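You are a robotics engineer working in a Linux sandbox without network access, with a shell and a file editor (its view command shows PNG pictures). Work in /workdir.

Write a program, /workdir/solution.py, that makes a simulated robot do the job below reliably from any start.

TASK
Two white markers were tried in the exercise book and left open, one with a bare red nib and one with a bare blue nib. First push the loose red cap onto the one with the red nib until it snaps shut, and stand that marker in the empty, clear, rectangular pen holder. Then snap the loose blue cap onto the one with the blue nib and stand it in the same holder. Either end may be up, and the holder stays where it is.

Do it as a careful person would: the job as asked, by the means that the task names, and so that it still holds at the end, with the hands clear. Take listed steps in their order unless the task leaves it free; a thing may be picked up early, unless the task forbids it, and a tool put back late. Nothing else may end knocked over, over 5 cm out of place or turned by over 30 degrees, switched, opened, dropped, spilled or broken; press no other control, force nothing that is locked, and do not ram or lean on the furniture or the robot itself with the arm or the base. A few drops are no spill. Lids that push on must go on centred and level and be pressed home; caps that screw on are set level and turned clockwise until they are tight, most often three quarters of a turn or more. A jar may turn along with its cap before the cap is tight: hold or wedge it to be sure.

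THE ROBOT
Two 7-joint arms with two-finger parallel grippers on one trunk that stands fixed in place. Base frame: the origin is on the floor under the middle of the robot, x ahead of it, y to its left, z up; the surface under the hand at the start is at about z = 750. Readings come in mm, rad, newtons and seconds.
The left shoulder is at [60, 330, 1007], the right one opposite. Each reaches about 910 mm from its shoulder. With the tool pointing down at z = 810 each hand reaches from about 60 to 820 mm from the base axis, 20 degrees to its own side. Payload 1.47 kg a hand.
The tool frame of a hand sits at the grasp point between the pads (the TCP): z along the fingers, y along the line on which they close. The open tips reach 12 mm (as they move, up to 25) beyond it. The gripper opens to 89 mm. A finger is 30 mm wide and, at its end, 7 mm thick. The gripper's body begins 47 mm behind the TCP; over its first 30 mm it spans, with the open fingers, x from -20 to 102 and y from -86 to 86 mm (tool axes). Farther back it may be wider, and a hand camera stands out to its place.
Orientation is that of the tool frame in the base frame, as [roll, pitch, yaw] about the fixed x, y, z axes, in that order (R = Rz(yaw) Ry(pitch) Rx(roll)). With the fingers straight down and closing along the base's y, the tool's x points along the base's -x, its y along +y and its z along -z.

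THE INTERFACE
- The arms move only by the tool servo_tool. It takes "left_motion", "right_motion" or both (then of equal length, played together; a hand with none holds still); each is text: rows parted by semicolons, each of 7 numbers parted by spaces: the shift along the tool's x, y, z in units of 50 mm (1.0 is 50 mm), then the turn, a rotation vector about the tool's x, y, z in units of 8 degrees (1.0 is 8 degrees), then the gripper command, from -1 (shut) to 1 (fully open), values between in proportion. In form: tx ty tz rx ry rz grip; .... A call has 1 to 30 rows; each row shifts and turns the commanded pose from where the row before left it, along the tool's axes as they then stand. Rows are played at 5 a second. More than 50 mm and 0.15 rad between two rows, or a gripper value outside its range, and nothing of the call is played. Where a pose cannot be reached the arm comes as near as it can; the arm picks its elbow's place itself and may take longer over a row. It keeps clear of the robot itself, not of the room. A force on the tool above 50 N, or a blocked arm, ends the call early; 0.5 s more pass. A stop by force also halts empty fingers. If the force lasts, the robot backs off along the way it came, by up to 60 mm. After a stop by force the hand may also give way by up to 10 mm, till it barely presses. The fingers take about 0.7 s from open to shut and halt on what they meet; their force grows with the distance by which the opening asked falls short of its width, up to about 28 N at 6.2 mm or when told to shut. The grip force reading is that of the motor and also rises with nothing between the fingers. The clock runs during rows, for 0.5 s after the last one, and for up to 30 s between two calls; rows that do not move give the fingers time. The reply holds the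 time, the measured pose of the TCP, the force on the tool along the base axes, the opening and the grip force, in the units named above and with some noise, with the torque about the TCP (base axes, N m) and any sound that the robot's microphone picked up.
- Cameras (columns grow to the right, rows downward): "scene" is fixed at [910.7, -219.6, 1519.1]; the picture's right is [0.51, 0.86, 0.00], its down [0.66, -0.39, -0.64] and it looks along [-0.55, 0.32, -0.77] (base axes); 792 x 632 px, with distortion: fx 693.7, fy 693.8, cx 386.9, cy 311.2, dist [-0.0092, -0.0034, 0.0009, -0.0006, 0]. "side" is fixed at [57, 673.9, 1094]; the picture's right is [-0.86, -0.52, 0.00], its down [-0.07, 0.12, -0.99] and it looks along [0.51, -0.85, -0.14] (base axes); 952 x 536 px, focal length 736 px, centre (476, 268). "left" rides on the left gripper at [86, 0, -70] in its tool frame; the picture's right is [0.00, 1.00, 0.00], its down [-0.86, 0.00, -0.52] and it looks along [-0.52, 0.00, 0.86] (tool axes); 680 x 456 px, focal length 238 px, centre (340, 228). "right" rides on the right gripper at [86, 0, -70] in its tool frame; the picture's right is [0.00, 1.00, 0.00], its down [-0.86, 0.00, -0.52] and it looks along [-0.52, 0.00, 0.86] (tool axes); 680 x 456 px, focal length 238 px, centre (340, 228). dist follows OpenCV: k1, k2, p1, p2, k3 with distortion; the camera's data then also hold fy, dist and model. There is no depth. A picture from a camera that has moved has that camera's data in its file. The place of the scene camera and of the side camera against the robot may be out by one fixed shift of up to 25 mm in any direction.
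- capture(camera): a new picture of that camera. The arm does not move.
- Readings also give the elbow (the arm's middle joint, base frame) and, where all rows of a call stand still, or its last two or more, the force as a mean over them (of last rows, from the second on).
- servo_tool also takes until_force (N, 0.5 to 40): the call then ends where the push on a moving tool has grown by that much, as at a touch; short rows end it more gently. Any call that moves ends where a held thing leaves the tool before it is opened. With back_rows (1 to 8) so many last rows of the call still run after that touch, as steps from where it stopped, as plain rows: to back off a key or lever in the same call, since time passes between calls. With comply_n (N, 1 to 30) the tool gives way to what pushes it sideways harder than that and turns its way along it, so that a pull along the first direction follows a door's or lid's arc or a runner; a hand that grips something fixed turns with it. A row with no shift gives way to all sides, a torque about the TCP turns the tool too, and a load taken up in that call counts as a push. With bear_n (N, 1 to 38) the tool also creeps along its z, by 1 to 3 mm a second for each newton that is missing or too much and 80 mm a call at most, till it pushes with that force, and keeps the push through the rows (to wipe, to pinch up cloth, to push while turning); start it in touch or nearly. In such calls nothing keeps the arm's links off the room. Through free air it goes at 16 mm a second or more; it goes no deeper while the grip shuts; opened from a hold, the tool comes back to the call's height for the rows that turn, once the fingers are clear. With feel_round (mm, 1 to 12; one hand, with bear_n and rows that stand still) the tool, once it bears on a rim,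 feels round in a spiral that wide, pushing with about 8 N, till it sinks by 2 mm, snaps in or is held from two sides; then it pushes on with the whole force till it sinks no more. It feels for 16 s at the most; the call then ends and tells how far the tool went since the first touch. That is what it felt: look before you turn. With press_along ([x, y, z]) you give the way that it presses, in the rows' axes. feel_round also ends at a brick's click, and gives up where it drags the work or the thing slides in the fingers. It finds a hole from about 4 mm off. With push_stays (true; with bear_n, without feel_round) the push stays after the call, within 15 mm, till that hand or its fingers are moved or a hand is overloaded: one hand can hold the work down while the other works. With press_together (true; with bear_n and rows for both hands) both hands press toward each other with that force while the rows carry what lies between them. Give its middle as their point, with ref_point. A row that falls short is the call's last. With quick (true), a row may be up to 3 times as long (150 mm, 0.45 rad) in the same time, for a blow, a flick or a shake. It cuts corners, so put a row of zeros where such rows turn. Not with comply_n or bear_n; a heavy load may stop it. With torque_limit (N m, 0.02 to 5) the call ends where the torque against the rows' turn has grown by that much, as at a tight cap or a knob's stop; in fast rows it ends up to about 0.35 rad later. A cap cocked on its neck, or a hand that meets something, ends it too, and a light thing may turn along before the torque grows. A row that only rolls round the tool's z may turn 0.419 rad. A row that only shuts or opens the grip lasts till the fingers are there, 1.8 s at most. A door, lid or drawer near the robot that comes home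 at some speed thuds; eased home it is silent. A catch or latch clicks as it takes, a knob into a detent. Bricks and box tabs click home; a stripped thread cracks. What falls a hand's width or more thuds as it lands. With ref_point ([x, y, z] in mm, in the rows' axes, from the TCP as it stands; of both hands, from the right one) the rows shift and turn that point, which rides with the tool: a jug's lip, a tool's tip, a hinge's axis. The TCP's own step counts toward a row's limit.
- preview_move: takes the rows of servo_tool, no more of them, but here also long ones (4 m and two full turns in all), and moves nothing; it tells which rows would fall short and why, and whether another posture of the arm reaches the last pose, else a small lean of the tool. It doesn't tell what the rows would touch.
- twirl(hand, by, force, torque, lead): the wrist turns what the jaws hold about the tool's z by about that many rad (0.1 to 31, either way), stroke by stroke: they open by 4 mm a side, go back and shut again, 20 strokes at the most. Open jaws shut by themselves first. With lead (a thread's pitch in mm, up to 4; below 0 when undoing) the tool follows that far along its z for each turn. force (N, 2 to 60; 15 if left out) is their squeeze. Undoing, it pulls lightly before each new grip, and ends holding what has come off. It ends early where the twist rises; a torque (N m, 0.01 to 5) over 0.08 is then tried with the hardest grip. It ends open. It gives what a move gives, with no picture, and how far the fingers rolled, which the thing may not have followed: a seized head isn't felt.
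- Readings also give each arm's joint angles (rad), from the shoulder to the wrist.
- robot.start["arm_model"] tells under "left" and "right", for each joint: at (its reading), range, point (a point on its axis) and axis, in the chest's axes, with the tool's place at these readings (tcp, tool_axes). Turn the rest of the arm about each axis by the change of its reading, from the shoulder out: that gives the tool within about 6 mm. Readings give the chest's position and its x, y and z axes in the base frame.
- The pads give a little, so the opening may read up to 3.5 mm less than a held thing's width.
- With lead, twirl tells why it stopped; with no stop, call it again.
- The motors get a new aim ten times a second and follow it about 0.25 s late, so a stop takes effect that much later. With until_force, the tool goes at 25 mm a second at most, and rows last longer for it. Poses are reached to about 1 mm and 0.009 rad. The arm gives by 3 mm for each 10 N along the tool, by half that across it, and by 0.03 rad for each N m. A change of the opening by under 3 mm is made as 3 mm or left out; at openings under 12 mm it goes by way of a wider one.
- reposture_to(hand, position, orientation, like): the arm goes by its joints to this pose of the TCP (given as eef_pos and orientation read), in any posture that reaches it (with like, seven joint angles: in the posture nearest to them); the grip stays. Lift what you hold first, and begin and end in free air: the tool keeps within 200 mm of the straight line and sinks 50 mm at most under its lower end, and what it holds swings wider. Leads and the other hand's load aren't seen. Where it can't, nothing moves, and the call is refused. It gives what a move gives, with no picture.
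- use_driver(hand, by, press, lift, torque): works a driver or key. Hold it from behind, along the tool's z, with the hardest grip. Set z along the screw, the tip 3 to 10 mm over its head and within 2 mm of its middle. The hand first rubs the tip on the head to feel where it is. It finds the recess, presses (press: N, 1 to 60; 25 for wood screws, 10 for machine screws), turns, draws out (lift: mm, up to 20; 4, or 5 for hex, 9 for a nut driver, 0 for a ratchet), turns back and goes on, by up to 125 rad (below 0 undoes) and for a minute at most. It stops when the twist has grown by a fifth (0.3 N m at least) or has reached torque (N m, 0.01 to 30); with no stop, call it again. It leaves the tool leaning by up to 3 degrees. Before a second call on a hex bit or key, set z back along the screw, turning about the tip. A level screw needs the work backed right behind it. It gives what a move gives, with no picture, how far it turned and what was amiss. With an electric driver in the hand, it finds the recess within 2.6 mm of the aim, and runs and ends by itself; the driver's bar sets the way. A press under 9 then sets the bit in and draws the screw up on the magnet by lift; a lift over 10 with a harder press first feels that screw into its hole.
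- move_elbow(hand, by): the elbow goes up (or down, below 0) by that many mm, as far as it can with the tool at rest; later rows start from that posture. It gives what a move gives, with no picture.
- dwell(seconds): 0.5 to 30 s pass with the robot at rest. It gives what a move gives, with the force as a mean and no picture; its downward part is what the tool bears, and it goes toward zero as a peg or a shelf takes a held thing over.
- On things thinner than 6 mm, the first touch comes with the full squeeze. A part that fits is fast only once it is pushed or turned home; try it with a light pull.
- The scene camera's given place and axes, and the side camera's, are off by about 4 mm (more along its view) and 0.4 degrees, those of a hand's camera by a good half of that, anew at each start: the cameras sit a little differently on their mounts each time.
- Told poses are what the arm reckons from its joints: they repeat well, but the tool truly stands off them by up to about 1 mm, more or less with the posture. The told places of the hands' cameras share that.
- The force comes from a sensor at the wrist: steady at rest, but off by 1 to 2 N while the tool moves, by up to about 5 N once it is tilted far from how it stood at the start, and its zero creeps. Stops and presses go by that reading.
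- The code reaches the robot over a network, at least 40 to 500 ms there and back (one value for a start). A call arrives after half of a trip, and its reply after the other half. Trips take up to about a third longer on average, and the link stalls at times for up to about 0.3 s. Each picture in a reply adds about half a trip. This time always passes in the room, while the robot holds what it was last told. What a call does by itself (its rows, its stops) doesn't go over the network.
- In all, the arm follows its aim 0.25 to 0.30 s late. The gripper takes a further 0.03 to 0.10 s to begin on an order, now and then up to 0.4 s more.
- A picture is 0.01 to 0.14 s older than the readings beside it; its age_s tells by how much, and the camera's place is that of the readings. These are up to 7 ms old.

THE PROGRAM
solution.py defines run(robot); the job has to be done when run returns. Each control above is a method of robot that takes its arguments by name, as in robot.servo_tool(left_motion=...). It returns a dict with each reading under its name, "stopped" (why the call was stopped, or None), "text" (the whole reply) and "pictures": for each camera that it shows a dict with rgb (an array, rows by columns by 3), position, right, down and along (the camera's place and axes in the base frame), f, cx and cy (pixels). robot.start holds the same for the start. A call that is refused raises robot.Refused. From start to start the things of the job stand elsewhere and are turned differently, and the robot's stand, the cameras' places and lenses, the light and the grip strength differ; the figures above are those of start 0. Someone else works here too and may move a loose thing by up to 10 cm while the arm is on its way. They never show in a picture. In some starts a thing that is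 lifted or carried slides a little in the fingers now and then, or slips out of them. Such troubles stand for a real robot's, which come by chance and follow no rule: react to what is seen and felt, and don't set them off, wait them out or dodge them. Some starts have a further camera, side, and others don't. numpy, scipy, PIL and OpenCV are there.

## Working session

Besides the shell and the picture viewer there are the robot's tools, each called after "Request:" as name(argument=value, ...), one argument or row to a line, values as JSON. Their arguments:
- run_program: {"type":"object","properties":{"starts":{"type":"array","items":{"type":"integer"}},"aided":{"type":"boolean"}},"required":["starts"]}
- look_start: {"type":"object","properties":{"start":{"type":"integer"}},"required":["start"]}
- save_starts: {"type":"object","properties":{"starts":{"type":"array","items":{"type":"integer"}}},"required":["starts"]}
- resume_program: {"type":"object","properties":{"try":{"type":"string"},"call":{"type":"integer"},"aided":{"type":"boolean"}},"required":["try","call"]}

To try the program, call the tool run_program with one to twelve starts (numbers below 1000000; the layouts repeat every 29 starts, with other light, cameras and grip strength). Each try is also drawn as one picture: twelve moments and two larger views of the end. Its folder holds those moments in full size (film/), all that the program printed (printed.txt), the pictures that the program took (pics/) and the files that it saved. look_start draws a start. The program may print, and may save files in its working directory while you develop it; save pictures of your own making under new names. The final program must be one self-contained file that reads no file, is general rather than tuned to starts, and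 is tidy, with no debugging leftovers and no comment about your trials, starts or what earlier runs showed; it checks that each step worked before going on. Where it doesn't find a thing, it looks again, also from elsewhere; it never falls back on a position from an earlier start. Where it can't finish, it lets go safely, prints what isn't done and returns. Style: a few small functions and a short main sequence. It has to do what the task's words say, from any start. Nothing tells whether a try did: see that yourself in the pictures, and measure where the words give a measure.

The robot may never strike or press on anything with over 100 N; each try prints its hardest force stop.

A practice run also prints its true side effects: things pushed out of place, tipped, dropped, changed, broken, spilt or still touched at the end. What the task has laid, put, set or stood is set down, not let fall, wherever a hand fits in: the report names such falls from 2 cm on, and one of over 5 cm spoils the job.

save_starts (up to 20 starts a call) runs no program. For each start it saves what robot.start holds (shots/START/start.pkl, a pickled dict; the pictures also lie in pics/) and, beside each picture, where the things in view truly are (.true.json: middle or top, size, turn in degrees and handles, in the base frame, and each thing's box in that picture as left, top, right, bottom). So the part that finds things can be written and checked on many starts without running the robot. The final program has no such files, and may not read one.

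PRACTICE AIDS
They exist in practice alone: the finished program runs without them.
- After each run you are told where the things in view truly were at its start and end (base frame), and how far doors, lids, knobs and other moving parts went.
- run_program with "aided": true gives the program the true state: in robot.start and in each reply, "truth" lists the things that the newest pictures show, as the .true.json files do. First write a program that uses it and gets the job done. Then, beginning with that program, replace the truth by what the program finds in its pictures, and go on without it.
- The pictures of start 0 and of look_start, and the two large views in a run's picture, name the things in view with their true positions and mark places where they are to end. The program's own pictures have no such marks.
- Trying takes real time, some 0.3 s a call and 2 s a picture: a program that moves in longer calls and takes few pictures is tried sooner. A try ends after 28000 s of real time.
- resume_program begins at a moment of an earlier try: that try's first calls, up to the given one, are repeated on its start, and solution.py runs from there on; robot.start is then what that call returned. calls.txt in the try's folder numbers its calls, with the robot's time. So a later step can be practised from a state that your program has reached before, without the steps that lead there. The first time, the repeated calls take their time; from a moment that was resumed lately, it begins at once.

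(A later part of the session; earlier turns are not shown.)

Request:
run_program(
  starts=[3,6,16,18,9,23,24,20],
  aided=true,
)

```text
start 3: the program ran to its end; ended at 383 s after 214 calls; force stops 0; side effects: none; picture: runs/014_start3/film.png
truly, at the start (base frame, mm): red whiteboard marker middle [620.0, -191.0, 758.0], turned 117.0 degrees; pen holder middle [657.0, 85.0, 801.0], turned 90.0 degrees; blue big-tank marker middle [533.0, -120.0, 759.0], turned 86.0 degrees; blue big-tank marker cap middle [530.0, 119.0, 769.0], turned -90.0 degrees
truly, at the end (base frame, mm): red whiteboard marker middle [669.0, 58.0, 824.0], turned -88.0 degrees; pen holder middle [656.0, 86.0, 801.0], turned 90.0 degrees; blue big-tank marker middle [647.0, 113.0, 814.0], turned -82.0 degrees; blue big-tank marker cap middle [640.0, 116.0, 866.0], turned -140.0 degrees; scale tare key middle [773.0, 285.0, 766.0], slid to -0.0 (shut 0.0, open 2.0); red whiteboard marker cap middle [679.0, 50.0, 886.0], turned -30.0 degrees; scale power key middle [788.0, 396.0, 766.0], slid to -0.0 (shut 0.0, open 2.0); charging pad middle [750.0, -535.0, 754.0], turned -90.0 degrees; desk scale middle [856.0, 329.0, 759.0], turned -98.0 degrees
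truly, parts that move: right desk drawer slides from 0 (shut) to 320 (open) mm: 0 at the start, 0 to 0 on the way, 0 at the end; scale tare key slides from 0 (shut) to 2 (open) mm: -0 at the start, -0 to -0 on the way, -0 at the end; scale power key slides from 0 (shut) to 2 (open) mm: -0 at the start, -0 to -0 on the way, -0 at the end; left desk drawer slides from 0 (shut) to 320 (open) mm: 0 at the start, 0 to 0 on the way, 0 at the end; exercise book cover turns from 180 (shut) to 0 (open) degrees: 0 at the start, 0 to 0 on the way, 0 at the end; controller back button slides from 0 (shut) to 2 (open) mm: -0 at the start, -0 to -0 on the way, -0 at the end; controller pairing button slides from 0 (shut) to 2 (open) mm: -0 at the start, -0 to -0 on the way, -0 at the end

start 6: the program ran to its end; ended at 684 s after 394 calls; force stops 0; side effects: none; picture: runs/014_start6/film.png
truly, at the start (base frame, mm): red whiteboard marker middle [520.0, -191.0, 758.0], turned 117.0 degrees; pen holder middle [525.0, -70.0, 801.0], turned 126.0 degrees; blue big-tank marker middle [433.0, -120.0, 759.0], turned 86.0 degrees; blue big-tank marker cap middle [430.0, 119.0, 769.0], turned -90.0 degrees; red whiteboard marker cap middle [550.0, 150.0, 768.0], turned -90.0 degrees; scale tare key middle [673.0, 285.0, 766.0], slid to -0.0 (shut 0.0, open 2.0)
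truly, at the end (base frame, mm): red whiteboard marker middle [522.0, -192.0, 758.0], turned 172.0 degrees; pen holder middle [525.0, -70.0, 801.0], turned 126.0 degrees; blue big-tank marker middle [432.0, -120.0, 759.0], turned 92.0 degrees; scale tare key middle [673.0, 285.0, 766.0], slid to -0.0 (shut 0.0, open 2.0); red whiteboard marker cap middle [457.0, -183.0, 757.0], turned 83.0 degrees; scale power key middle [688.0, 396.0, 766.0], slid to -0.0 (shut 0.0, open 2.0); blue big-tank marker cap middle [430.0, 119.0, 769.0], turned -90.0 degrees; desk scale middle [756.0, 329.0, 759.0], turned -98.0 degrees; charging pad middle [650.0, -535.0, 754.0], turned -90.0 degrees; exercise book's right page middle [757.0, -90.0, 754.0], its own corners [[644.0, -35.0, 752.0], [661.0, -171.0, 754.0], [870.0, -145.0, 753.0], [852.0, -8.0, 752.0]], 100% lying open; charging pad lead middle [750.0, -579.0, 752.0]; exercise book middle [757.0, -91.0, 752.0], turned -83.0 degrees; game controller middle [862.0, -287.0, 768.0], turned -90.0 degrees; controller pairing button middle [890.0, -272.0, 786.0], slid to -0.0 (shut 0.0, open 2.0); exercise book's left page middle [739.0, 49.0, 754.0], its own corners [[627.0, 104.0, 753.0], [644.0, -33.0, 752.0], [852.0, -6.0, 752.0], [835.0, 130.0, 756.0]], 100% lying open; exercise book cover middle [740.0, 47.0, 752.0], turned to 0.0 degrees (shut 180.0, open 0.0)
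truly, parts that move: scale tare key slides from 0 (shut) to 2 (open) mm: -0 at the start, -0 to -0 on the way, -0 at the end; controller pairing button slides from 0 (shut) to 2 (open) mm: -0 at the start, -0 to -0 on the way, -0 at the end; thumb stick turns from 0 (shut) to 20 (open) degrees: 0 at the start, 0 to 0 on the way, 0 at the end; scale power key slides from 0 (shut) to 2 (open) mm: -0 at the start, -0 to -0 on the way, -0 at the end; exercise book cover turns from 180 (shut) to 0 (open) degrees: 0 at the start, 0 to 0 on the way, 0 at the end

start 16: the program ran to its end; ended at 307 s after 116 calls; force stops 0; side effects: none; picture: runs/014_start16/film.png
truly, at the start (base frame, mm): red whiteboard marker middle [570.0, -191.0, 758.0], turned 117.0 degrees; pen holder middle [564.0, -83.0, 801.0], turned 32.0 degrees; blue big-tank marker middle [483.0, -120.0, 759.0], turned 86.0 degrees; blue big-tank marker cap middle [480.0, 119.0, 769.0], turned -90.0 degrees; red whiteboard marker cap middle [600.0, 150.0, 768.0], turned -90.0 degrees
truly, at the end (base frame, mm): red whiteboard marker middle [571.0, -195.0, 758.0], turned 162.0 degrees; pen holder middle [572.0, -79.0, 801.0], turned 38.0 degrees; blue big-tank marker middle [483.0, -120.0, 759.0], turned 86.0 degrees; red whiteboard marker cap middle [600.0, 151.0, 768.0], turned -88.0 degrees; scale tare key middle [723.0, 285.0, 766.0], slid to -0.0 (shut 0.0, open 2.0); blue big-tank marker cap middle [480.0, 119.0, 769.0], turned -90.0 degrees; scale power key middle [738.0, 396.0, 766.0], slid to -0.0 (shut 0.0, open 2.0); right desk drawer middle [579.0, -220.0, 652.0], slid to 0.0 (shut 0.0, open 320.0); charging pad middle [700.0, -535.0, 754.0], turned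 -90.0 degrees; desk scale middle [806.0, 329.0, 759.0], turned -98.0 degrees; exercise book's right page middle [807.0, -90.0, 754.0], its own corners [[694.0, -35.0, 752.0], [711.0, -171.0, 754.0], [920.0, -145.0, 753.0], [902.0, -8.0, 752.0]], 100% lying open; exercise book middle [807.0, -91.0, 752.0], turned -83.0 degrees; charging pad lead middle [800.0, -579.0, 752.0]; exercise book's left page middle [789.0, 49.0, 754.0], its own corners [[677.0, 104.0, 753.0], [694.0, -33.0, 752.0], [902.0, -6.0, 752.0], [885.0, 130.0, 756.0]], 100% lying open; exercise book cover middle [790.0, 47.0, 752.0], turned to 0.0 degrees (shut 180.0, open 0.0); game controller middle [912.0, -287.0, 768.0], turned -90.0 degrees
truly, parts that move: right desk drawer slides from 0 (shut) to 320 (open) mm: 0 at the start, 0 to 0 on the way, 0 at the end; scale tare key slides from 0 (shut) to 2 (open) mm: -0 at the start, -0 to -0 on the way, -0 at the end; scale power key slides from 0 (shut) to 2 (open) mm: -0 at the start, -0 to -0 on the way, -0 at the end; left desk drawer slides from 0 (shut) to 320 (open) mm: 0 at the start, 0 to 0 on the way, 0 at the end; exercise book cover turns from 180 (shut) to 0 (open) degrees: 0 at the start, 0 to 0 on the way, 0 at the end

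start 18: the program ran to its end; ended at 624 s after 376 calls; force stops 1, the hardest at 50 N; side effects: none; picture: runs/014_start18/film.png
truly, at the start (base frame, mm): red whiteboard marker middle [620.0, -191.0, 758.0], turned 117.0 degrees; pen holder middle [672.0, 238.0, 801.0], turned -102.0 degrees; blue big-tank marker middle [533.0, -120.0, 759.0], turned 86.0 degrees; blue big-tank marker cap middle [530.0, 119.0, 769.0], turned -90.0 degrees
truly, at the end (base frame, mm): red whiteboard marker middle [689.0, 263.0, 824.0], turned -67.0 degrees; pen holder middle [672.0, 238.0, 801.0], turned -102.0 degrees; blue big-tank marker middle [533.0, -119.0, 759.0], turned -9.0 degrees; red whiteboard marker cap middle [702.0, 268.0, 886.0], turned -141.0 degrees; scale tare key middle [773.0, 285.0, 766.0], slid to -0.0 (shut 0.0, open 2.0); blue big-tank marker cap middle [535.0, -67.0, 760.0], turned 178.0 degrees; charging pad middle [750.0, -535.0, 754.0], turned -90.0 degrees; desk scale middle [856.0, 329.0, 759.0], turned -98.0 degrees
truly, parts that move: right desk drawer slides from 0 (shut) to 320 (open) mm: 0 at the start, 0 to 0 on the way, 0 at the end; left desk drawer slides from 0 (shut) to 320 (open) mm: 0 at the start, 0 to 0 on the way, 0 at the end; exercise book cover turns from 180 (shut) to 0 (open) degrees: 0 at the start, 0 to 0 on the way, 0 at the end; scale tare key slides from 0 (shut) to 2 (open) mm: -0 at the start, -0 to -0 on the way, -0 at the end; scale power key slides from 0 (shut) to 2 (open) mm: -0 at the start, -0 to -0 on the way, -0 at the end

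start 9: the program ran to its end; ended at 412 s after 221 calls; force stops 0; side effects: none; picture: runs/014_start9/film.png
truly, at the start (base frame, mm): red whiteboard marker middle [620.0, -191.0, 758.0], turned 117.0 degrees; pen holder middle [624.0, 35.0, 801.0], turned -91.0 degrees; blue big-tank marker middle [533.0, -120.0, 759.0], turned 86.0 degrees; blue big-tank marker cap middle [530.0, 119.0, 769.0], turned -90.0 degrees
truly, at the end (base frame, mm): red whiteboard marker middle [635.0, 9.0, 824.0], turned -90.0 degrees; pen holder middle [623.0, 37.0, 801.0], turned -91.0 degrees; blue big-tank marker middle [615.0, 64.0, 814.0], turned -87.0 degrees; blue big-tank marker cap middle [607.0, 68.0, 866.0], turned -119.0 degrees; scale tare key middle [773.0, 285.0, 766.0], slid to -0.0 (shut 0.0, open 2.0); scale power key middle [788.0, 396.0, 766.0], slid to -0.0 (shut 0.0, open 2.0); red whiteboard marker cap middle [645.0, 1.0, 886.0], turned -163.0 degrees; charging pad middle [750.0, -535.0, 754.0], turned -90.0 degrees; desk scale middle [856.0, 330.0, 759.0], turned -98.0 degrees
truly, parts that move: right desk drawer slides from 0 (shut) to 320 (open) mm: 0 at the start, 0 to 0 on the way, 0 at the end; scale tare key slides from 0 (shut) to 2 (open) mm: -0 at the start, -0 to -0 on the way, -0 at the end; left desk drawer slides from 0 (shut) to 320 (open) mm: 0 at the start, 0 to 0 on the way, 0 at the end; exercise book cover turns from 180 (shut) to 0 (open) degrees: 0 at the start, 0 to 0 on the way, 0 at the end; scale power key slides from 0 (shut) to 2 (open) mm: -0 at the start, -0 to -0 on the way, -0 at the end

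start 23: the program ran to its end; ended at 396 s after 229 calls; force stops 0; side effects: none; picture: runs/014_start23/film.png
truly, at the start (base frame, mm): red whiteboard marker middle [620.0, -141.0, 758.0], turned 117.0 degrees; pen holder middle [672.0, 41.0, 801.0], turned 138.0 degrees; blue big-tank marker middle [533.0, -70.0, 759.0], turned 86.0 degrees; blue big-tank marker cap middle [530.0, 169.0, 769.0], turned -90.0 degrees; red whiteboard marker cap middle [650.0, 200.0, 768.0], turned -90.0 degrees
truly, at the end (base frame, mm): red whiteboard marker middle [699.0, 32.0, 824.0], turned -88.0 degrees; pen holder middle [670.0, 42.0, 801.0], turned 137.0 degrees; blue big-tank marker middle [646.0, 55.0, 814.0], turned -85.0 degrees; blue big-tank marker cap middle [635.0, 51.0, 865.0], turned -115.0 degrees; scale tare key middle [773.0, 335.0, 766.0], slid to -0.0 (shut 0.0, open 2.0); charging pad middle [750.0, -485.0, 754.0], turned -90.0 degrees; scale power key middle [788.0, 446.0, 766.0], slid to -0.0 (shut 0.0, open 2.0); red whiteboard marker cap middle [710.0, 34.0, 886.0], turned -100.0 degrees; right desk drawer middle [629.0, -170.0, 652.0], slid to 0.0 (shut 0.0, open 320.0); left desk drawer middle [629.0, 550.0, 652.0], slid to 0.0 (shut 0.0, open 320.0); desk scale middle [856.0, 379.0, 759.0], turned -98.0 degrees; charging pad lead middle [850.0, -529.0, 752.0]; exercise book's left page middle [839.0, 99.0, 754.0], its own corners [[727.0, 154.0, 753.0], [744.0, 17.0, 752.0], [952.0, 44.0, 752.0], [935.0, 180.0, 756.0]], 100% lying open; exercise book cover middle [840.0, 97.0, 752.0], turned to 0.0 degrees (shut 180.0, open 0.0)
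truly, parts that move: right desk drawer slides from 0 (shut) to 320 (open) mm: 0 at the start, 0 to 0 on the way, 0 at the end; scale tare key slides from 0 (shut) to 2 (open) mm: -0 at the start, -0 to -0 on the way, -0 at the end; scale power key slides from 0 (shut) to 2 (open) mm: -0 at the start, -0 to -0 on the way, -0 at the end; left desk drawer slides from 0 (shut) to 320 (open) mm: 0 at the start, 0 to 0 on the way, 0 at the end; exercise book cover turns from 180 (shut) to 0 (open) degrees: 0 at the start, 0 to 0 on the way, 0 at the end; controller back button slides from 0 (shut) to 2 (open) mm: -0 at the start, -0 to -0 on the way, -0 at the end; controller pairing button slides from 0 (shut) to 2 (open) mm: -0 at the start, -0 to -0 on the way, -0 at the end; thumb stick turns from 0 (shut) to 20 (open) degrees: 0 at the start, 0 to 0 on the way, 0 at the end

start 24: the program ran to its end; ended at 606 s after 367 calls; force stops 0; side effects: none; picture: runs/014_start24/film.png
truly, at the start (base frame, mm): red whiteboard marker middle [570.0, -191.0, 758.0], turned 117.0 degrees; pen holder middle [638.0, 1.0, 801.0], turned 76.0 degrees; blue big-tank marker middle [483.0, -120.0, 759.0], turned 86.0 degrees; blue big-tank marker cap middle [480.0, 119.0, 769.0], turned -90.0 degrees; red whiteboard marker cap middle [600.0, 150.0, 768.0], turned -90.0 degrees
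truly, at the end (base frame, mm): red whiteboard marker middle [570.0, -192.0, 758.0], turned 172.0 degrees; pen holder middle [638.0, 1.0, 801.0], turned 76.0 degrees; blue big-tank marker middle [482.0, -120.0, 759.0], turned 86.0 degrees; red whiteboard marker cap middle [505.0, -182.0, 757.0], turned 171.0 degrees; scale tare key middle [723.0, 285.0, 766.0], slid to -0.0 (shut 0.0, open 2.0); blue big-tank marker cap middle [480.0, 119.0, 769.0], turned -90.0 degrees; scale power key middle [738.0, 396.0, 766.0], slid to -0.0 (shut 0.0, open 2.0); right desk drawer middle [579.0, -220.0, 652.0], slid to 0.0 (shut 0.0, open 320.0); charging pad middle [700.0, -535.0, 754.0], turned -90.0 degrees; desk scale middle [806.0, 329.0, 759.0], turned -98.0 degrees; left desk drawer middle [579.0, 500.0, 652.0], slid to 0.0 (shut 0.0, open 320.0); exercise book's right page middle [807.0, -90.0, 754.0], its own corners [[694.0, -35.0, 752.0], [711.0, -171.0, 754.0], [920.0, -145.0, 753.0], [902.0, -8.0, 752.0]], 100% lying open; charging pad lead middle [800.0, -579.0, 752.0]; exercise book middle [807.0, -91.0, 752.0], turned -83.0 degrees; exercise book's left page middle [789.0, 49.0, 754.0], its own corners [[677.0, 104.0, 753.0], [694.0, -33.0, 752.0], [902.0, -6.0, 752.0], [885.0, 130.0, 756.0]], 100% lying open; exercise book cover middle [790.0, 47.0, 752.0], turned to 0.0 degrees (shut 180.0, open 0.0)
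truly, parts that move: right desk drawer slides from 0 (shut) to 320 (open) mm: 0 at the start, 0 to 0 on the way, 0 at the end; controller back button slides from 0 (shut) to 2 (open) mm: -0 at the start, -0 to -0 on the way, -0 at the end; scale tare key slides from 0 (shut) to 2 (open) mm: -0 at the start, -0 to -0 on the way, -0 at the end; scale power key slides from 0 (shut) to 2 (open) mm: -0 at the start, -0 to -0 on the way, -0 at the end; left desk drawer slides from 0 (shut) to 320 (open) mm: 0 at the start, 0 to 0 on the way, 0 at the end; exercise book cover turns from 180 (shut) to 0 (open) degrees: 0 at the start, 0 to 0 on the way, 0 at the end; controller pairing button slides from 0 (shut) to 2 (open) mm: -0 at the start, -0 to -0 on the way, -0 at the end; thumb stick turns from 0 (shut) to 20 (open) degrees: 0 at the start, 0 to 0 on the way, 0 at the end

start 20: the program ran to its end; ended at 415 s after 216 calls; force stops 0; side effects: none; picture: runs/014_start20/film.png
truly, at the start (base frame, mm): red whiteboard marker middle [570.0, -191.0, 758.0], turned 117.0 degrees; pen holder middle [510.0, 220.0, 801.0], turned -156.0 degrees; blue big-tank marker middle [483.0, -120.0, 759.0], turned 86.0 degrees; blue big-tank marker cap middle [480.0, 119.0, 769.0], turned -90.0 degrees; red whiteboard marker cap middle [600.0, 150.0, 768.0], turned -90.0 degrees
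truly, at the end (base frame, mm): red whiteboard marker middle [540.0, 221.0, 824.0], turned -74.0 degrees; pen holder middle [510.0, 220.0, 801.0], turned -157.0 degrees; blue big-tank marker middle [482.0, 220.0, 814.0], turned -75.0 degrees; red whiteboard marker cap middle [551.0, 213.0, 886.0], turned -87.0 degrees; blue big-tank marker cap middle [475.0, 223.0, 866.0], turned -15.0 degrees; scale power key middle [738.0, 396.0, 766.0], slid to -0.0 (shut 0.0, open 2.0); charging pad middle [700.0, -535.0, 754.0], turned -90.0 degrees; desk scale middle [806.0, 329.0, 759.0], turned -98.0 degrees; exercise book's right page middle [807.0, -90.0, 754.0], its own corners [[694.0, -35.0, 752.0], [711.0, -171.0, 754.0], [920.0, -145.0, 753.0], [902.0, -8.0, 752.0]], 100% lying open; charging pad lead middle [800.0, -579.0, 752.0]; exercise book middle [807.0, -91.0, 752.0], turned -83.0 degrees; exercise book's left page middle [789.0, 49.0, 754.0], its own corners [[677.0, 104.0, 753.0], [694.0, -33.0, 752.0], [902.0, -6.0, 752.0], [885.0, 130.0, 756.0]], 100% lying open; exercise book cover middle [790.0, 47.0, 752.0], turned to 0.0 degrees (shut 180.0, open 0.0)
truly, parts that move: right desk drawer slides from 0 (shut) to 320 (open) mm: 0 at the start, 0 to 0 on the way, 0 at the end; scale tare key slides from 0 (shut) to 2 (open) mm: -0 at the start, -0 to -0 on the way, -0 at the end; scale power key slides from 0 (shut) to 2 (open) mm: -0 at the start, -0 to -0 on the way, -0 at the end; left desk drawer slides from 0 (shut) to 320 (open) mm: 0 at the start, 0 to 0 on the way, 0 at the end; exercise book cover turns from 180 (shut) to 0 (open) degrees: 0 at the start, 0 to 0 on the way, 0 at the end
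```

```bash
cd /workdir; for s in 24 6; do echo == $s; cat runs/014_start$s/log.txt | cut -c1-165 | grep -v '^      v' | head -60; done
```

```text
== 24
  found pen holder [639.2  -0.4 750. ] err [ 1.2 -1.4] 0
  found red marker [ 639.  -199.6  758. ] err [-0.8  1.2  0. ] tilt 90/90 yaw 172/117.0
  chose right [ 546.9 -186.7  776.5] [ -8.   0. 180.] room 43
  grab right red marker 15.6 err [-1.9  1.3  0. ] tilt 90/90 yaw 172/61.0 t 57.0 call 28
  found red cap [601.7 149.2 750. ] err [ 1.7 -0.8  0. ] tilt 0/0 yaw 0/-90.0
  chose left [601.7 149.2 789. ] [-180.    0.  180.] room 34
  grab left red cap 14.7 err [ 1.7 -0.5  0. ] tilt 0/0 yaw 0/-90.0 t 83.2 call 42
  chose right [531.2 -75.4 845.5] [-77.6   0.  -90.1] room 32
  feel right True left [ 0.7 -0.1 18.1] foot [527.6 -56.7 752.1] F [-1.1 -0.4  1.4]
  refit red marker v8 score 0.63 [-0.2 -1.1  0.4] err [-0.3 -0.3  1.4] tilt 1/0 yaw -71/-77.0
  refit red cap v8 score 0.72 [-0.4  1.3 -1.1] err [ 1.2 -0.5 -2. ] tilt 2/0 yaw -18/-107.0
  feel left True left [ 1.2 -0.6  5.2] foot [529.2 -58.5 866.1] F [-0.1 -0.3  0.9]
  press False [-1.6  0.6  9.1] [529.6 -59.  906.7]
    short left [529.5 -59.1 948.6] [-0.8 -0.  -5.7] 0.0 [0.66, 0.48, 0.05, 1.47, -0.04, 1.18, 0.41]
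  feel left True left [ 0.4 -0.5 11. ] foot  F [-0.5  0.   1.2]
  press False [-5.8  2.9 35.7] [532.8 -63.5 927.3]
    ! 154.8 snap None
    short left [530.1 -59.7 944.4] [ -0.8   1.4 -17.6] 0.0 [0.65, 0.51, 0.05, 1.47, -0.04, 1.16, 0.41]
    short left [529.2 -58.7 944.2] [ -1.3   2.6 -10.3] 0.0 [0.65, 0.5, 0.05, 1.46, -0.04, 1.2, 0.41]
  grab left red cap 14.1 err [0.  0.2 2.7] tilt 0/0 yaw -87/-107.0 t 163.8 call 94
  feel left True left [ -0.2   0.1 -36.6] foot [528.2 -58.  871.6] F [-1.4  1.1 -1.9]
the left hand met something on its way
    ! 167.3 pop None
  found pen holder [637.    1.5 750. ] err [-1.   0.5] 0
  chose right [527.2 -75.3 845.9] [-89.6   0.  -90.9] room 29
  feel right True left [ 0.3  0.5 17.4] foot [527.5 -55.8 751.4] F [-0.9 -0.9  1.2]
  refit red marker v11 score 0.59 [ 0.6  0.8 -0.9] err [-0.9 -0.6  1.5] tilt 2/1 yaw 95/-89.0
  refit red cap v11 score 0.68 [-3.  10.5  0.8] err [ 0.6 -1.1 -0.1] tilt 2/2 yaw 163/-106.0
  refit red marker v13 score 0.64 [ 0.4  0.  -0.8] err [-0.8 -2.3  1.9] tilt 3/1 yaw 93/-89.0
  refit red cap v13 score 0.69 [0.  0.6 0.4] err [ 1.  -0.8 -0.8] tilt 2/3 yaw 106/-106.0
  feel left True left [-0.2  0.2  5.5] foot [526.8 -56.8 866.8] F [0.1 0.1 0.8]
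  press False [-0.7  1.3  9.2] [518.3 -49.8 921.3]
    short left [518.  -46.6 963.1] [-0.9 -0.4 -6.9] 0.0 [0.6, 0.12, 0.09, 2.16, -0.22, 0.3, 0.38]
  feel left True left [ 1.1  0.4 10.8] foot  F [-0.3  0.1  0.9]
  press False [-5.1  4.5 35.2] [532.5 -59.6 927.7]
    ! 260.1 snap None
    short left [527.5 -53.7 944.7] [ -1.    0.7 -17.7] 0.0 [0.55, 0.44, 0.15, 1.58, -0.02, 1.06, 0.18]
    short left [526.5 -53.2 945.3] [ -2.3   2.7 -10.6] 0.0 [0.55, 0.44, 0.15, 1.57, -0.02, 1.1, 0.18]
  grab left red cap 13.6 err [-1.9  0.3  3.5] tilt 4/1 yaw 99/-107.0 t 269.1 call 161
  feel left True left [  0.8  -1.8 -37.8] foot [526.4 -55.8 871.5] F [-0.8 -0.5 -0.8]
the left hand met something on its way
    ! 271.7 pop None
  found pen holder [639.4  -0.9 750. ] err [ 1.4 -1.9] 0
  chose right [529.8 -69.1 844.6] [-77.6   0.  -90. ] room 32
  feel right True left [-0.9 -0.2 18.4] foot [526.1 -56.9 752.4] F [-1.  -0.6  1.4]
  refit red marker v16 score 0.56 [0. 0. 0.] err [ 0.3 -2.4  1.9] tilt 3/0 yaw 103/-77.0
  refit red cap v16 score 0.75 [ 0.6  6.6 -0.4] err [ 1.6 -2.6  0.7] tilt 2/1 yaw 81/-94.0
  refit red marker v18 score 0.60 [ 0.6 -0.6  0.8] err [ 0.1 -1.6  2.4] tilt 1/0 yaw 103/-77.0
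  refit red cap v18 score 0.75 [-0.2  0.2  0.2] err [ 1.6 -2.   0.3] tilt 3/2 yaw 108/-94.0
  feel left True left [ 0.4 -0.3  6.7] foot [524.9 -52.4 868.5] F [0.  0.2 1. ]
  press False [-1.4  1.4 10.2] [514.3 -48.1 916.6]
    short left [513.7 -46.8 958.9] [-0.4 -0.3 -7.1] 0.0 [0.41, 0.14, 0.31, 2.12, -0.65, 0.41, 0.95]
  feel left True left [ 0.4 -0.2  9.4] foot  F [-0.1 -0.1  0.9]
  press False [-6.   3.2 35.8] [528.7 -57.4 927.4]
    ! 361.4 snap None
    short left [525.2 -51.5 946.1] [ -1.2   1.1 -19. ] 0.0 [0.35, 0.48, 0.41, 1.56, -0.19, 1.11, 0.5]
    short left [524.  -50.6 944.6] [-1.6  3.1 -7.5] 0.0 [0.36, 0.47, 0.41, 1.54, -0.19, 1.15, 0.5]
  grab left red cap 13.6 err [-1.4  0.1  3.8] tilt 1/0 yaw 108/-94.0 t 370.5 call 224
  feel left True left [ -0.1  -0.7 -36.8] foot [524.6 -51.2 872.2] F [-0.8 -0.6 -1.1]
the left hand met something on its way
== 6
  found pen holder [525.4 -70.  750. ] err [0.4 0. ] 0
  found red marker [ 588.8 -200.6  758. ] err [-1.  -0.1  0. ] tilt 90/90 yaw 172/117.0
  chose right [ 490.8 -187.2  776.5] [ -7.8   0.  180. ] room 13
  grab right red marker 15.6 err [-1.6  0.9  0. ] tilt 90/90 yaw 172/-98.0 t 54.8 call 27
  found red cap [550.3 149.5 750. ] err [ 0.3 -0.5  0. ] tilt 0/0 yaw 0/-90.0
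  chose left [550.3 149.5 789. ] [-180.    0.  180.] room 95
  grab left red cap 14.8 err [ 1.1 -0.2  0. ] tilt 0/0 yaw 0/-90.0 t 80.6 call 41
    ! 84.8 thud stopped in row 7 (left hand): the held thing left the tool; the commanded pose is now the measured one
the red cap slipped out of the left hand
  found pen holder [525.1 -70.6 750. ] err [ 0.1 -0.6] 0
  found red cap [532.6 255.9 758. ] err [-0.2  0.1  1. ] tilt 90/94 yaw -99/167.0
  chose left [527.8 225.3 780.7] [ 81.   0. 150.] room 55
  grab left red cap 14.0 err [ 0.3 -1.1  1. ] tilt 90/94 yaw -98/166.0 t 115.0 call 58
  chose left [560.2  85.3 782.5] [  91.9    0.  -120.1] room 50
  feel left True left [ 0.5 -0.2 17.4] foot [561.6  62.3 751.6] F [0.1 0.  1. ]
  found red cap [560.5  62.1 750. ] err [0.5 0.1 0. ] tilt 0/0 yaw 0/-120.0
  chose left [560.5  62.1 789. ] [-180.    0.  180.] room 29
  grab left red cap 14.8 err [ 2.  -0.2  0. ] tilt 0/0 yaw 0/-120.0 t 158.5 call 78
  chose right [559.2 133.4 851.2] [-63.7   0.  -90.2] room 37
  feel right True left [ 0.2 -0.8 18.8] foot [551.1 149.1 752.8] F [-0.2  0.4  0.7]
  refit red marker v13 score 0.65 [-0.4 -4.9  2.8] err [ 0.8 -0.8  2.2] tilt 6/6 yaw -62/-63.0
  refit red cap v13 score 0.74 [-0.2  2.2 -3.1] err [ 1.2 -0.5 -1.8] tilt 6/0 yaw -4/-127.0
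  refit red marker v15 score 0.68 [0. 0. 0.] err [ 0.7 -0.8  2.2] tilt 6/6 yaw -62/-63.0
  refit red cap v15 score 0.75 [-0.2  0.   0.4] err [ 1.7 -0.  -2.4] tilt 5/6 yaw -70/-127.0
  feel left True left [-0.5  0.2  4.7] foot [552.  147.2 866.2] F [ 0.  -0.5  0.5]
  press False [-0.5 -0.3  8.7] [552.8 143.2 906.4]
    short left [554.4 139.6 948.2] [-1.4  1.1 -5.3] 0.0 [0.45, 0.2, -0.05, 1.87, -0.1, 1.06, 0.37]
  feel left True left [ 1.5 -0.8 11.1] foot  F [-0.3 -0.2  0.4]
  press False [-5.2 -2.2 34.7] [558.7 138.4 926.3]
    short left [556.4 140.  943.3] [ -1.4   3.1 -16.1] 0.0 [0.43, 0.28, -0.05, 1.8, -0.05, 1.13, 0.33]
    short left [555.2 142.9 945.4] [-2.2  1.8 -7.2] 0.0 [0.43, 0.27, -0.05, 1.77, -0.05, 1.18, 0.33]
  grab left red cap 14.0 err [-0.8  0.4  2.3] tilt 5/6 yaw -64/-129.0 t 240.6 call 130
the red cap did not snap shut
  found pen holder [525.5 -69.2 750. ] err [0.5 0.8] 0
  chose right [558.7 134.6 853.1] [-63.7   0.  -95.7] room 36
  feel right True left [ 0.5  0.5 18.6] foot [551.4 150.9 752.8] F [-0.6  0.5  1.1]
  refit red marker v18 score 0.65 [-0.9 -0.8  0.8] err [0.4 0.  1.4] tilt 2/3 yaw -63/-64.0
  refit red cap v18 score 0.81 [ 0.8  3.  -1.1] err [ 0.9  0.3 -0.5] tilt 2/1 yaw -6/-130.0
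  feel left True left [0.1 0.1 6.9] foot [552.  150.2 867.8] F [-0.4 -0.4  0.2]
  press False [-0.7  0.4  9.8] [546.2 148.5 912.8]
    short left [546.4 147.5 954.8] [-0.7  0.7 -7.1] 0.0 [0.35, -0.04, 0.04, 2.29, -0.31, 0.52, 0.56]
  feel left True left [ 1.2 -0.3  9.2] foot  F [0.  0.1 0.4]
  press False [-6.3 -0.9 34.7] [558.5 144.5 927.1]
    short left [555.  146.7 945.4] [ -1.1   2.4 -17.7] 0.0 [0.32, 0.23, 0.04, 1.86, -0.04, 1.06, 0.32]
    short left [553.9 148.7 944.3] [-2.4  1.7 -7.8] 0.0 [0.32, 0.22, 0.04, 1.85, -0.04, 1.1, 0.32]
  grab left red cap 14.0 err [-1.6  0.3  0.7] tilt 1/1 yaw -70/-132.0 t 339.0 call 188
the red cap did not snap shut
  found pen holder [525.8 -70.  750. ] err [0.8 0. ] 0
  chose right [558.7 134.5 854.3] [-63.7   0.  -97.2] room 36
  feel right True left [-0.1 -1.3 20. ] foot [550.8 148.3 753.9] F [-0.4  0.4  1.2]
  refit red marker v21 score 0.65 [-2.2  0.   0.4] err [-0.1 -0.2  1.2] tilt 1/1 yaw -44/-64.0
  refit red cap v21 score 0.81 [ 1.1  2.2 -0.9] err [ 1.   0.5 -0.6] tilt 2/1 yaw 3/-134.0
  feel left True left [ 1.5 -0.6  8.7] foot [552.8 148.  869.4] F [-0.3 -0.2  0.1]
  press False [-2.2  0.   9.1] [545.7 147.9 912.9]
    short left [545.6 148.  955.2] [-0.4 -0.  -5.6] 0.0 [0.28, -0.05, 0.11, 2.29, -0.28, 0.52, 0.53]
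  feel left True left [ 1.6  0.2 10.4] foot  F [-0.2 -0.3  1.2]
  press False [-6.2 -1.1 36.1] [558.9 142.6 928.2]
    short left [553.8 147.  946.8] [ -2.4   3.3 -18.4] 0.0 [0.26, 0.22, 0.1, 1.89, -0.03, 1.04, 0.3]
    short left [551.8 150.1 943.9] [-1.7  1.5 -8.9] 0.0 [0.26, 0.21, 0.1, 1.87, -0.02, 1.07, 0.29]
  grab left red cap 14.4 err [-1.1 -0.1 -1.5] tilt 0/4 yaw -75/-92.0 t 439.0 call 247
```

```bash
cd /workdir && for s in 16; do echo == $s; cat runs/014_start$s/log.txt | cut -c1-200 | grep -v '^      v' | head -50; done; echo == 18;  cat runs/014_start18/log.txt | cut -c1-200 | grep -v '^      v' | sed -n '20,85p'
```

```text
== 16
  found pen holder [564.9 -82.6 750. ] err [0.9 0.4] 0
  found red marker [ 640.1 -200.2  758. ] err [0.2 0.3 0. ] tilt 90/90 yaw 172/117.0
  chose right [ 558.6 -189.9  779.7] [ -17.8    0.  -164. ] room 14
  grab right red marker 16.0 err [-0.9  3.7  0. ] tilt 90/90 yaw 172/-111.0 t 54.4 call 26
  found red cap [601.1 149.6 750. ] err [ 1.1 -0.4  0. ] tilt 0/0 yaw 0/-90.0
  chose left [601.1 149.6 789. ] [-180.    0.  180.] room 96
  grab left red cap 15.0 err [ 1.2 -0.3  0. ] tilt 0/0 yaw 0/-90.0 t 81.6 call 40
  chose right [585.9 148.2 836.2] [-65.8   0.  -90. ] room 18
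    ! 99.9 None stopped in row 29 (right hand): the arm was blocked (forearm on something outside); the commanded pose is now the measured one
stopped in row 29 (right hand): the arm was blocked (forearm on something outside); the commanded pose is now the measured one
  found pen holder [567.2 -81.5 750. ] err [1.2 0.5] -0
  chose right [585.9 148.2 836.2] [-65.8   0.  -90. ] room 16
    ! 127.7 None stopped in row 30 (right hand): the arm was blocked (forearm on something outside); the commanded pose is now the measured one
stopped in row 30 (right hand): the arm was blocked (forearm on something outside); the commanded pose is now the measured one
  found pen holder [566.6 -80.9 750. ] err [0.6 0.1] 0
  chose right [585.9 148.2 836.2] [-65.8   0.  -90. ] room 16
    ! 153.9 None stopped in row 30 (right hand): the arm was blocked (forearm on something outside); the commanded pose is now the measured one
stopped in row 30 (right hand): the arm was blocked (forearm on something outside); the commanded pose is now the measured one
  found pen holder [567.8 -80.  750. ] err [0.8 0. ] 0
  chose right [585.9 148.2 836.2] [-65.8   0.  -90. ] room 15
    ! 180.7 None stopped in row 29 (right hand): the arm was blocked (forearm on something outside); the commanded pose is now the measured one
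stopped in row 29 (right hand): the arm was blocked (forearm on something outside); the commanded pose is now the measured one
  found pen holder [569.2 -77.8 750. ] err [0.2 1.2] -0
  chose right [585.9 148.2 836.2] [-65.8   0.  -90. ] room 13
    ! 206.3 None stopped in row 29 (right hand): the arm was blocked (forearm on something outside); the commanded pose is now the measured one
stopped in row 29 (right hand): the arm was blocked (forearm on something outside); the commanded pose is now the measured one
  found pen holder [570.  -77.4 750. ] err [0.  1.6] 0
  chose right [585.9 148.2 836.2] [-65.8   0.  -90. ] room 12
    ! 232.5 None stopped in row 27 (right hand): the arm was blocked (forearm on something outside); the commanded pose is now the measured one
stopped in row 27 (right hand): the arm was blocked (forearm on something outside); the commanded pose is now the measured one
  found pen holder [571.9 -77.4 750. ] err [0.9 1.6] -0
  chose right [585.9 148.2 836.2] [-65.8   0.  -90. ] room 10
    ! 257.6 None stopped in row 25 (right hand): the arm was blocked (forearm on something outside); the commanded pose is now the measured one
stopped in row 25 (right hand): the arm was blocked (forearm on something outside); the commanded pose is now the measured one
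Not done: the red marker is not capped and standing in the holder.
Not done: the blue marker is not capped and standing in the holder.
  feel right False left [ 0.4 -0.3  2.2] foot [ 634.6 -215.7  758.4] F [0.  0.2 2.6]
  feel left False left [0.2 0.6 1.9] foot [601.5 150.8 749.9] F [-0.3  0.1  2.3]
END t 307.0 calls 116
== 18
  chose left [ 671.   257.8 1075.3] [ 173.3    0.  -156. ] room 63
  refit capped red marker v10 score 0.60 [-1.9  3.6 -0.2] err [ 0.1 -0.1 -2.4] tilt 0/1 yaw 27/-66.0
  feel left True left [ 0.4 -0.1  6.3] foot [676.2 256.9 750.4] F [ 0.3 -0.1  0.6]
  feel left False left [-0.  -0.1 -0.5] foot [675.4 256.3 752. ] F [ 0.2 -0.1 -0.1]
  found pen holder [672.4 237.2 750. ] err [ 0.4 -0.8] 0
  in holder [ 30.2  30.  135. ] [[689.0, 263.0, 824.0], 12] t 213.7
  found pen holder [672.4 237.2 750. ] err [ 0.4 -0.8] 0
  found blue marker [ 529.8 -179.9  759. ] err [-0. -0.  0.] tilt 90/90 yaw 87/86.0
  chose right [ 533.6 -108.   776.5] [-93.   0. 180.] room 124
  grab right blue marker 17.6 err [0.2 0.5 0. ] tilt 90/90 yaw 87/120.0 t 241.2 call 125
  found blue cap [530.1 119.2 750. ] err [0.1 0.2 0.5] tilt 0/0 yaw 0/-90.0
  chose left [530.1 119.2 789. ] [-180.    0.  180.] room 67
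  grab left blue cap 19.6 err [2.8 0.9 0.5] tilt 0/0 yaw 0/-90.0 t 264.5 call 139
  chose right [532.3 -48.6 824.5] [-87.6   0.  -90. ] room 239
  feel right True left [-1.2  0.8 16.5] foot [530.3 -29.5 750.5] F [-0.3 -0.1  0.5]
  refit blue marker v19 score 0.71 [0.8 0.4 0. ] err [ 0.2 -0.3  1.2] tilt 0/0 yaw 163/-87.0
  refit blue cap v19 score 0.72 [-0.4  0.  -0.6] err [ 1.8 -1.1 -0.2] tilt 1/0 yaw -22/-118.0
  feel left True left [ 0.8 -0.6  7.3] foot [531.2 -29.8 844.5] F [-0.1 -0.2  1. ]
  press False [-1.1  1.2  9.5] [530.8 -30.2 883.2]
    short left [530.4 -30.  925.4] [ 0.4  1.  -6. ] 0.0 [0.34, 0.46, 0.39, 1.61, -0.2, 1.09, 0.3]
  feel left True left [ 0.3 -1.   9. ] foot  F [0.2 0.  1.2]
    ! 325.8 snap stopped in row 1 (left hand): the force on the tool passed its limit at 50 N (the readings are from after the stop); the commanded pose is now the measured one
stopped in row 1 (left hand): the force on the tool passed its limit at 50 N (the readings are from after the stop); the commanded pose is now the measured one
  found pen holder [672.5 237.6 750. ] err [ 0.5 -0.4] 0
the blue cap is not found
  found pen holder [672.5 236.9 750. ] err [ 0.5 -1.1] 0
the blue cap is not found
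  found pen holder [672.8 237.2 750. ] err [ 0.8 -0.8] 0
the blue cap is not found
  found pen holder [672.5 237.2 750. ] err [ 0.5 -0.8] 0
the blue cap is not found
  found pen holder [672.8 237.  750. ] err [ 0.8 -1. ] 0
the blue cap is not found
  found pen holder [672.6 236.9 750. ] err [ 0.6 -1.1] 0
the blue cap is not found
Not done: the blue marker is not capped and standing in the holder.
  feel right True left [0.8 0.2 2.5] foot [ 529.5 -178.4  759. ] F [-0.2 -0.6  0.3]
END t 624.1 calls 376
```

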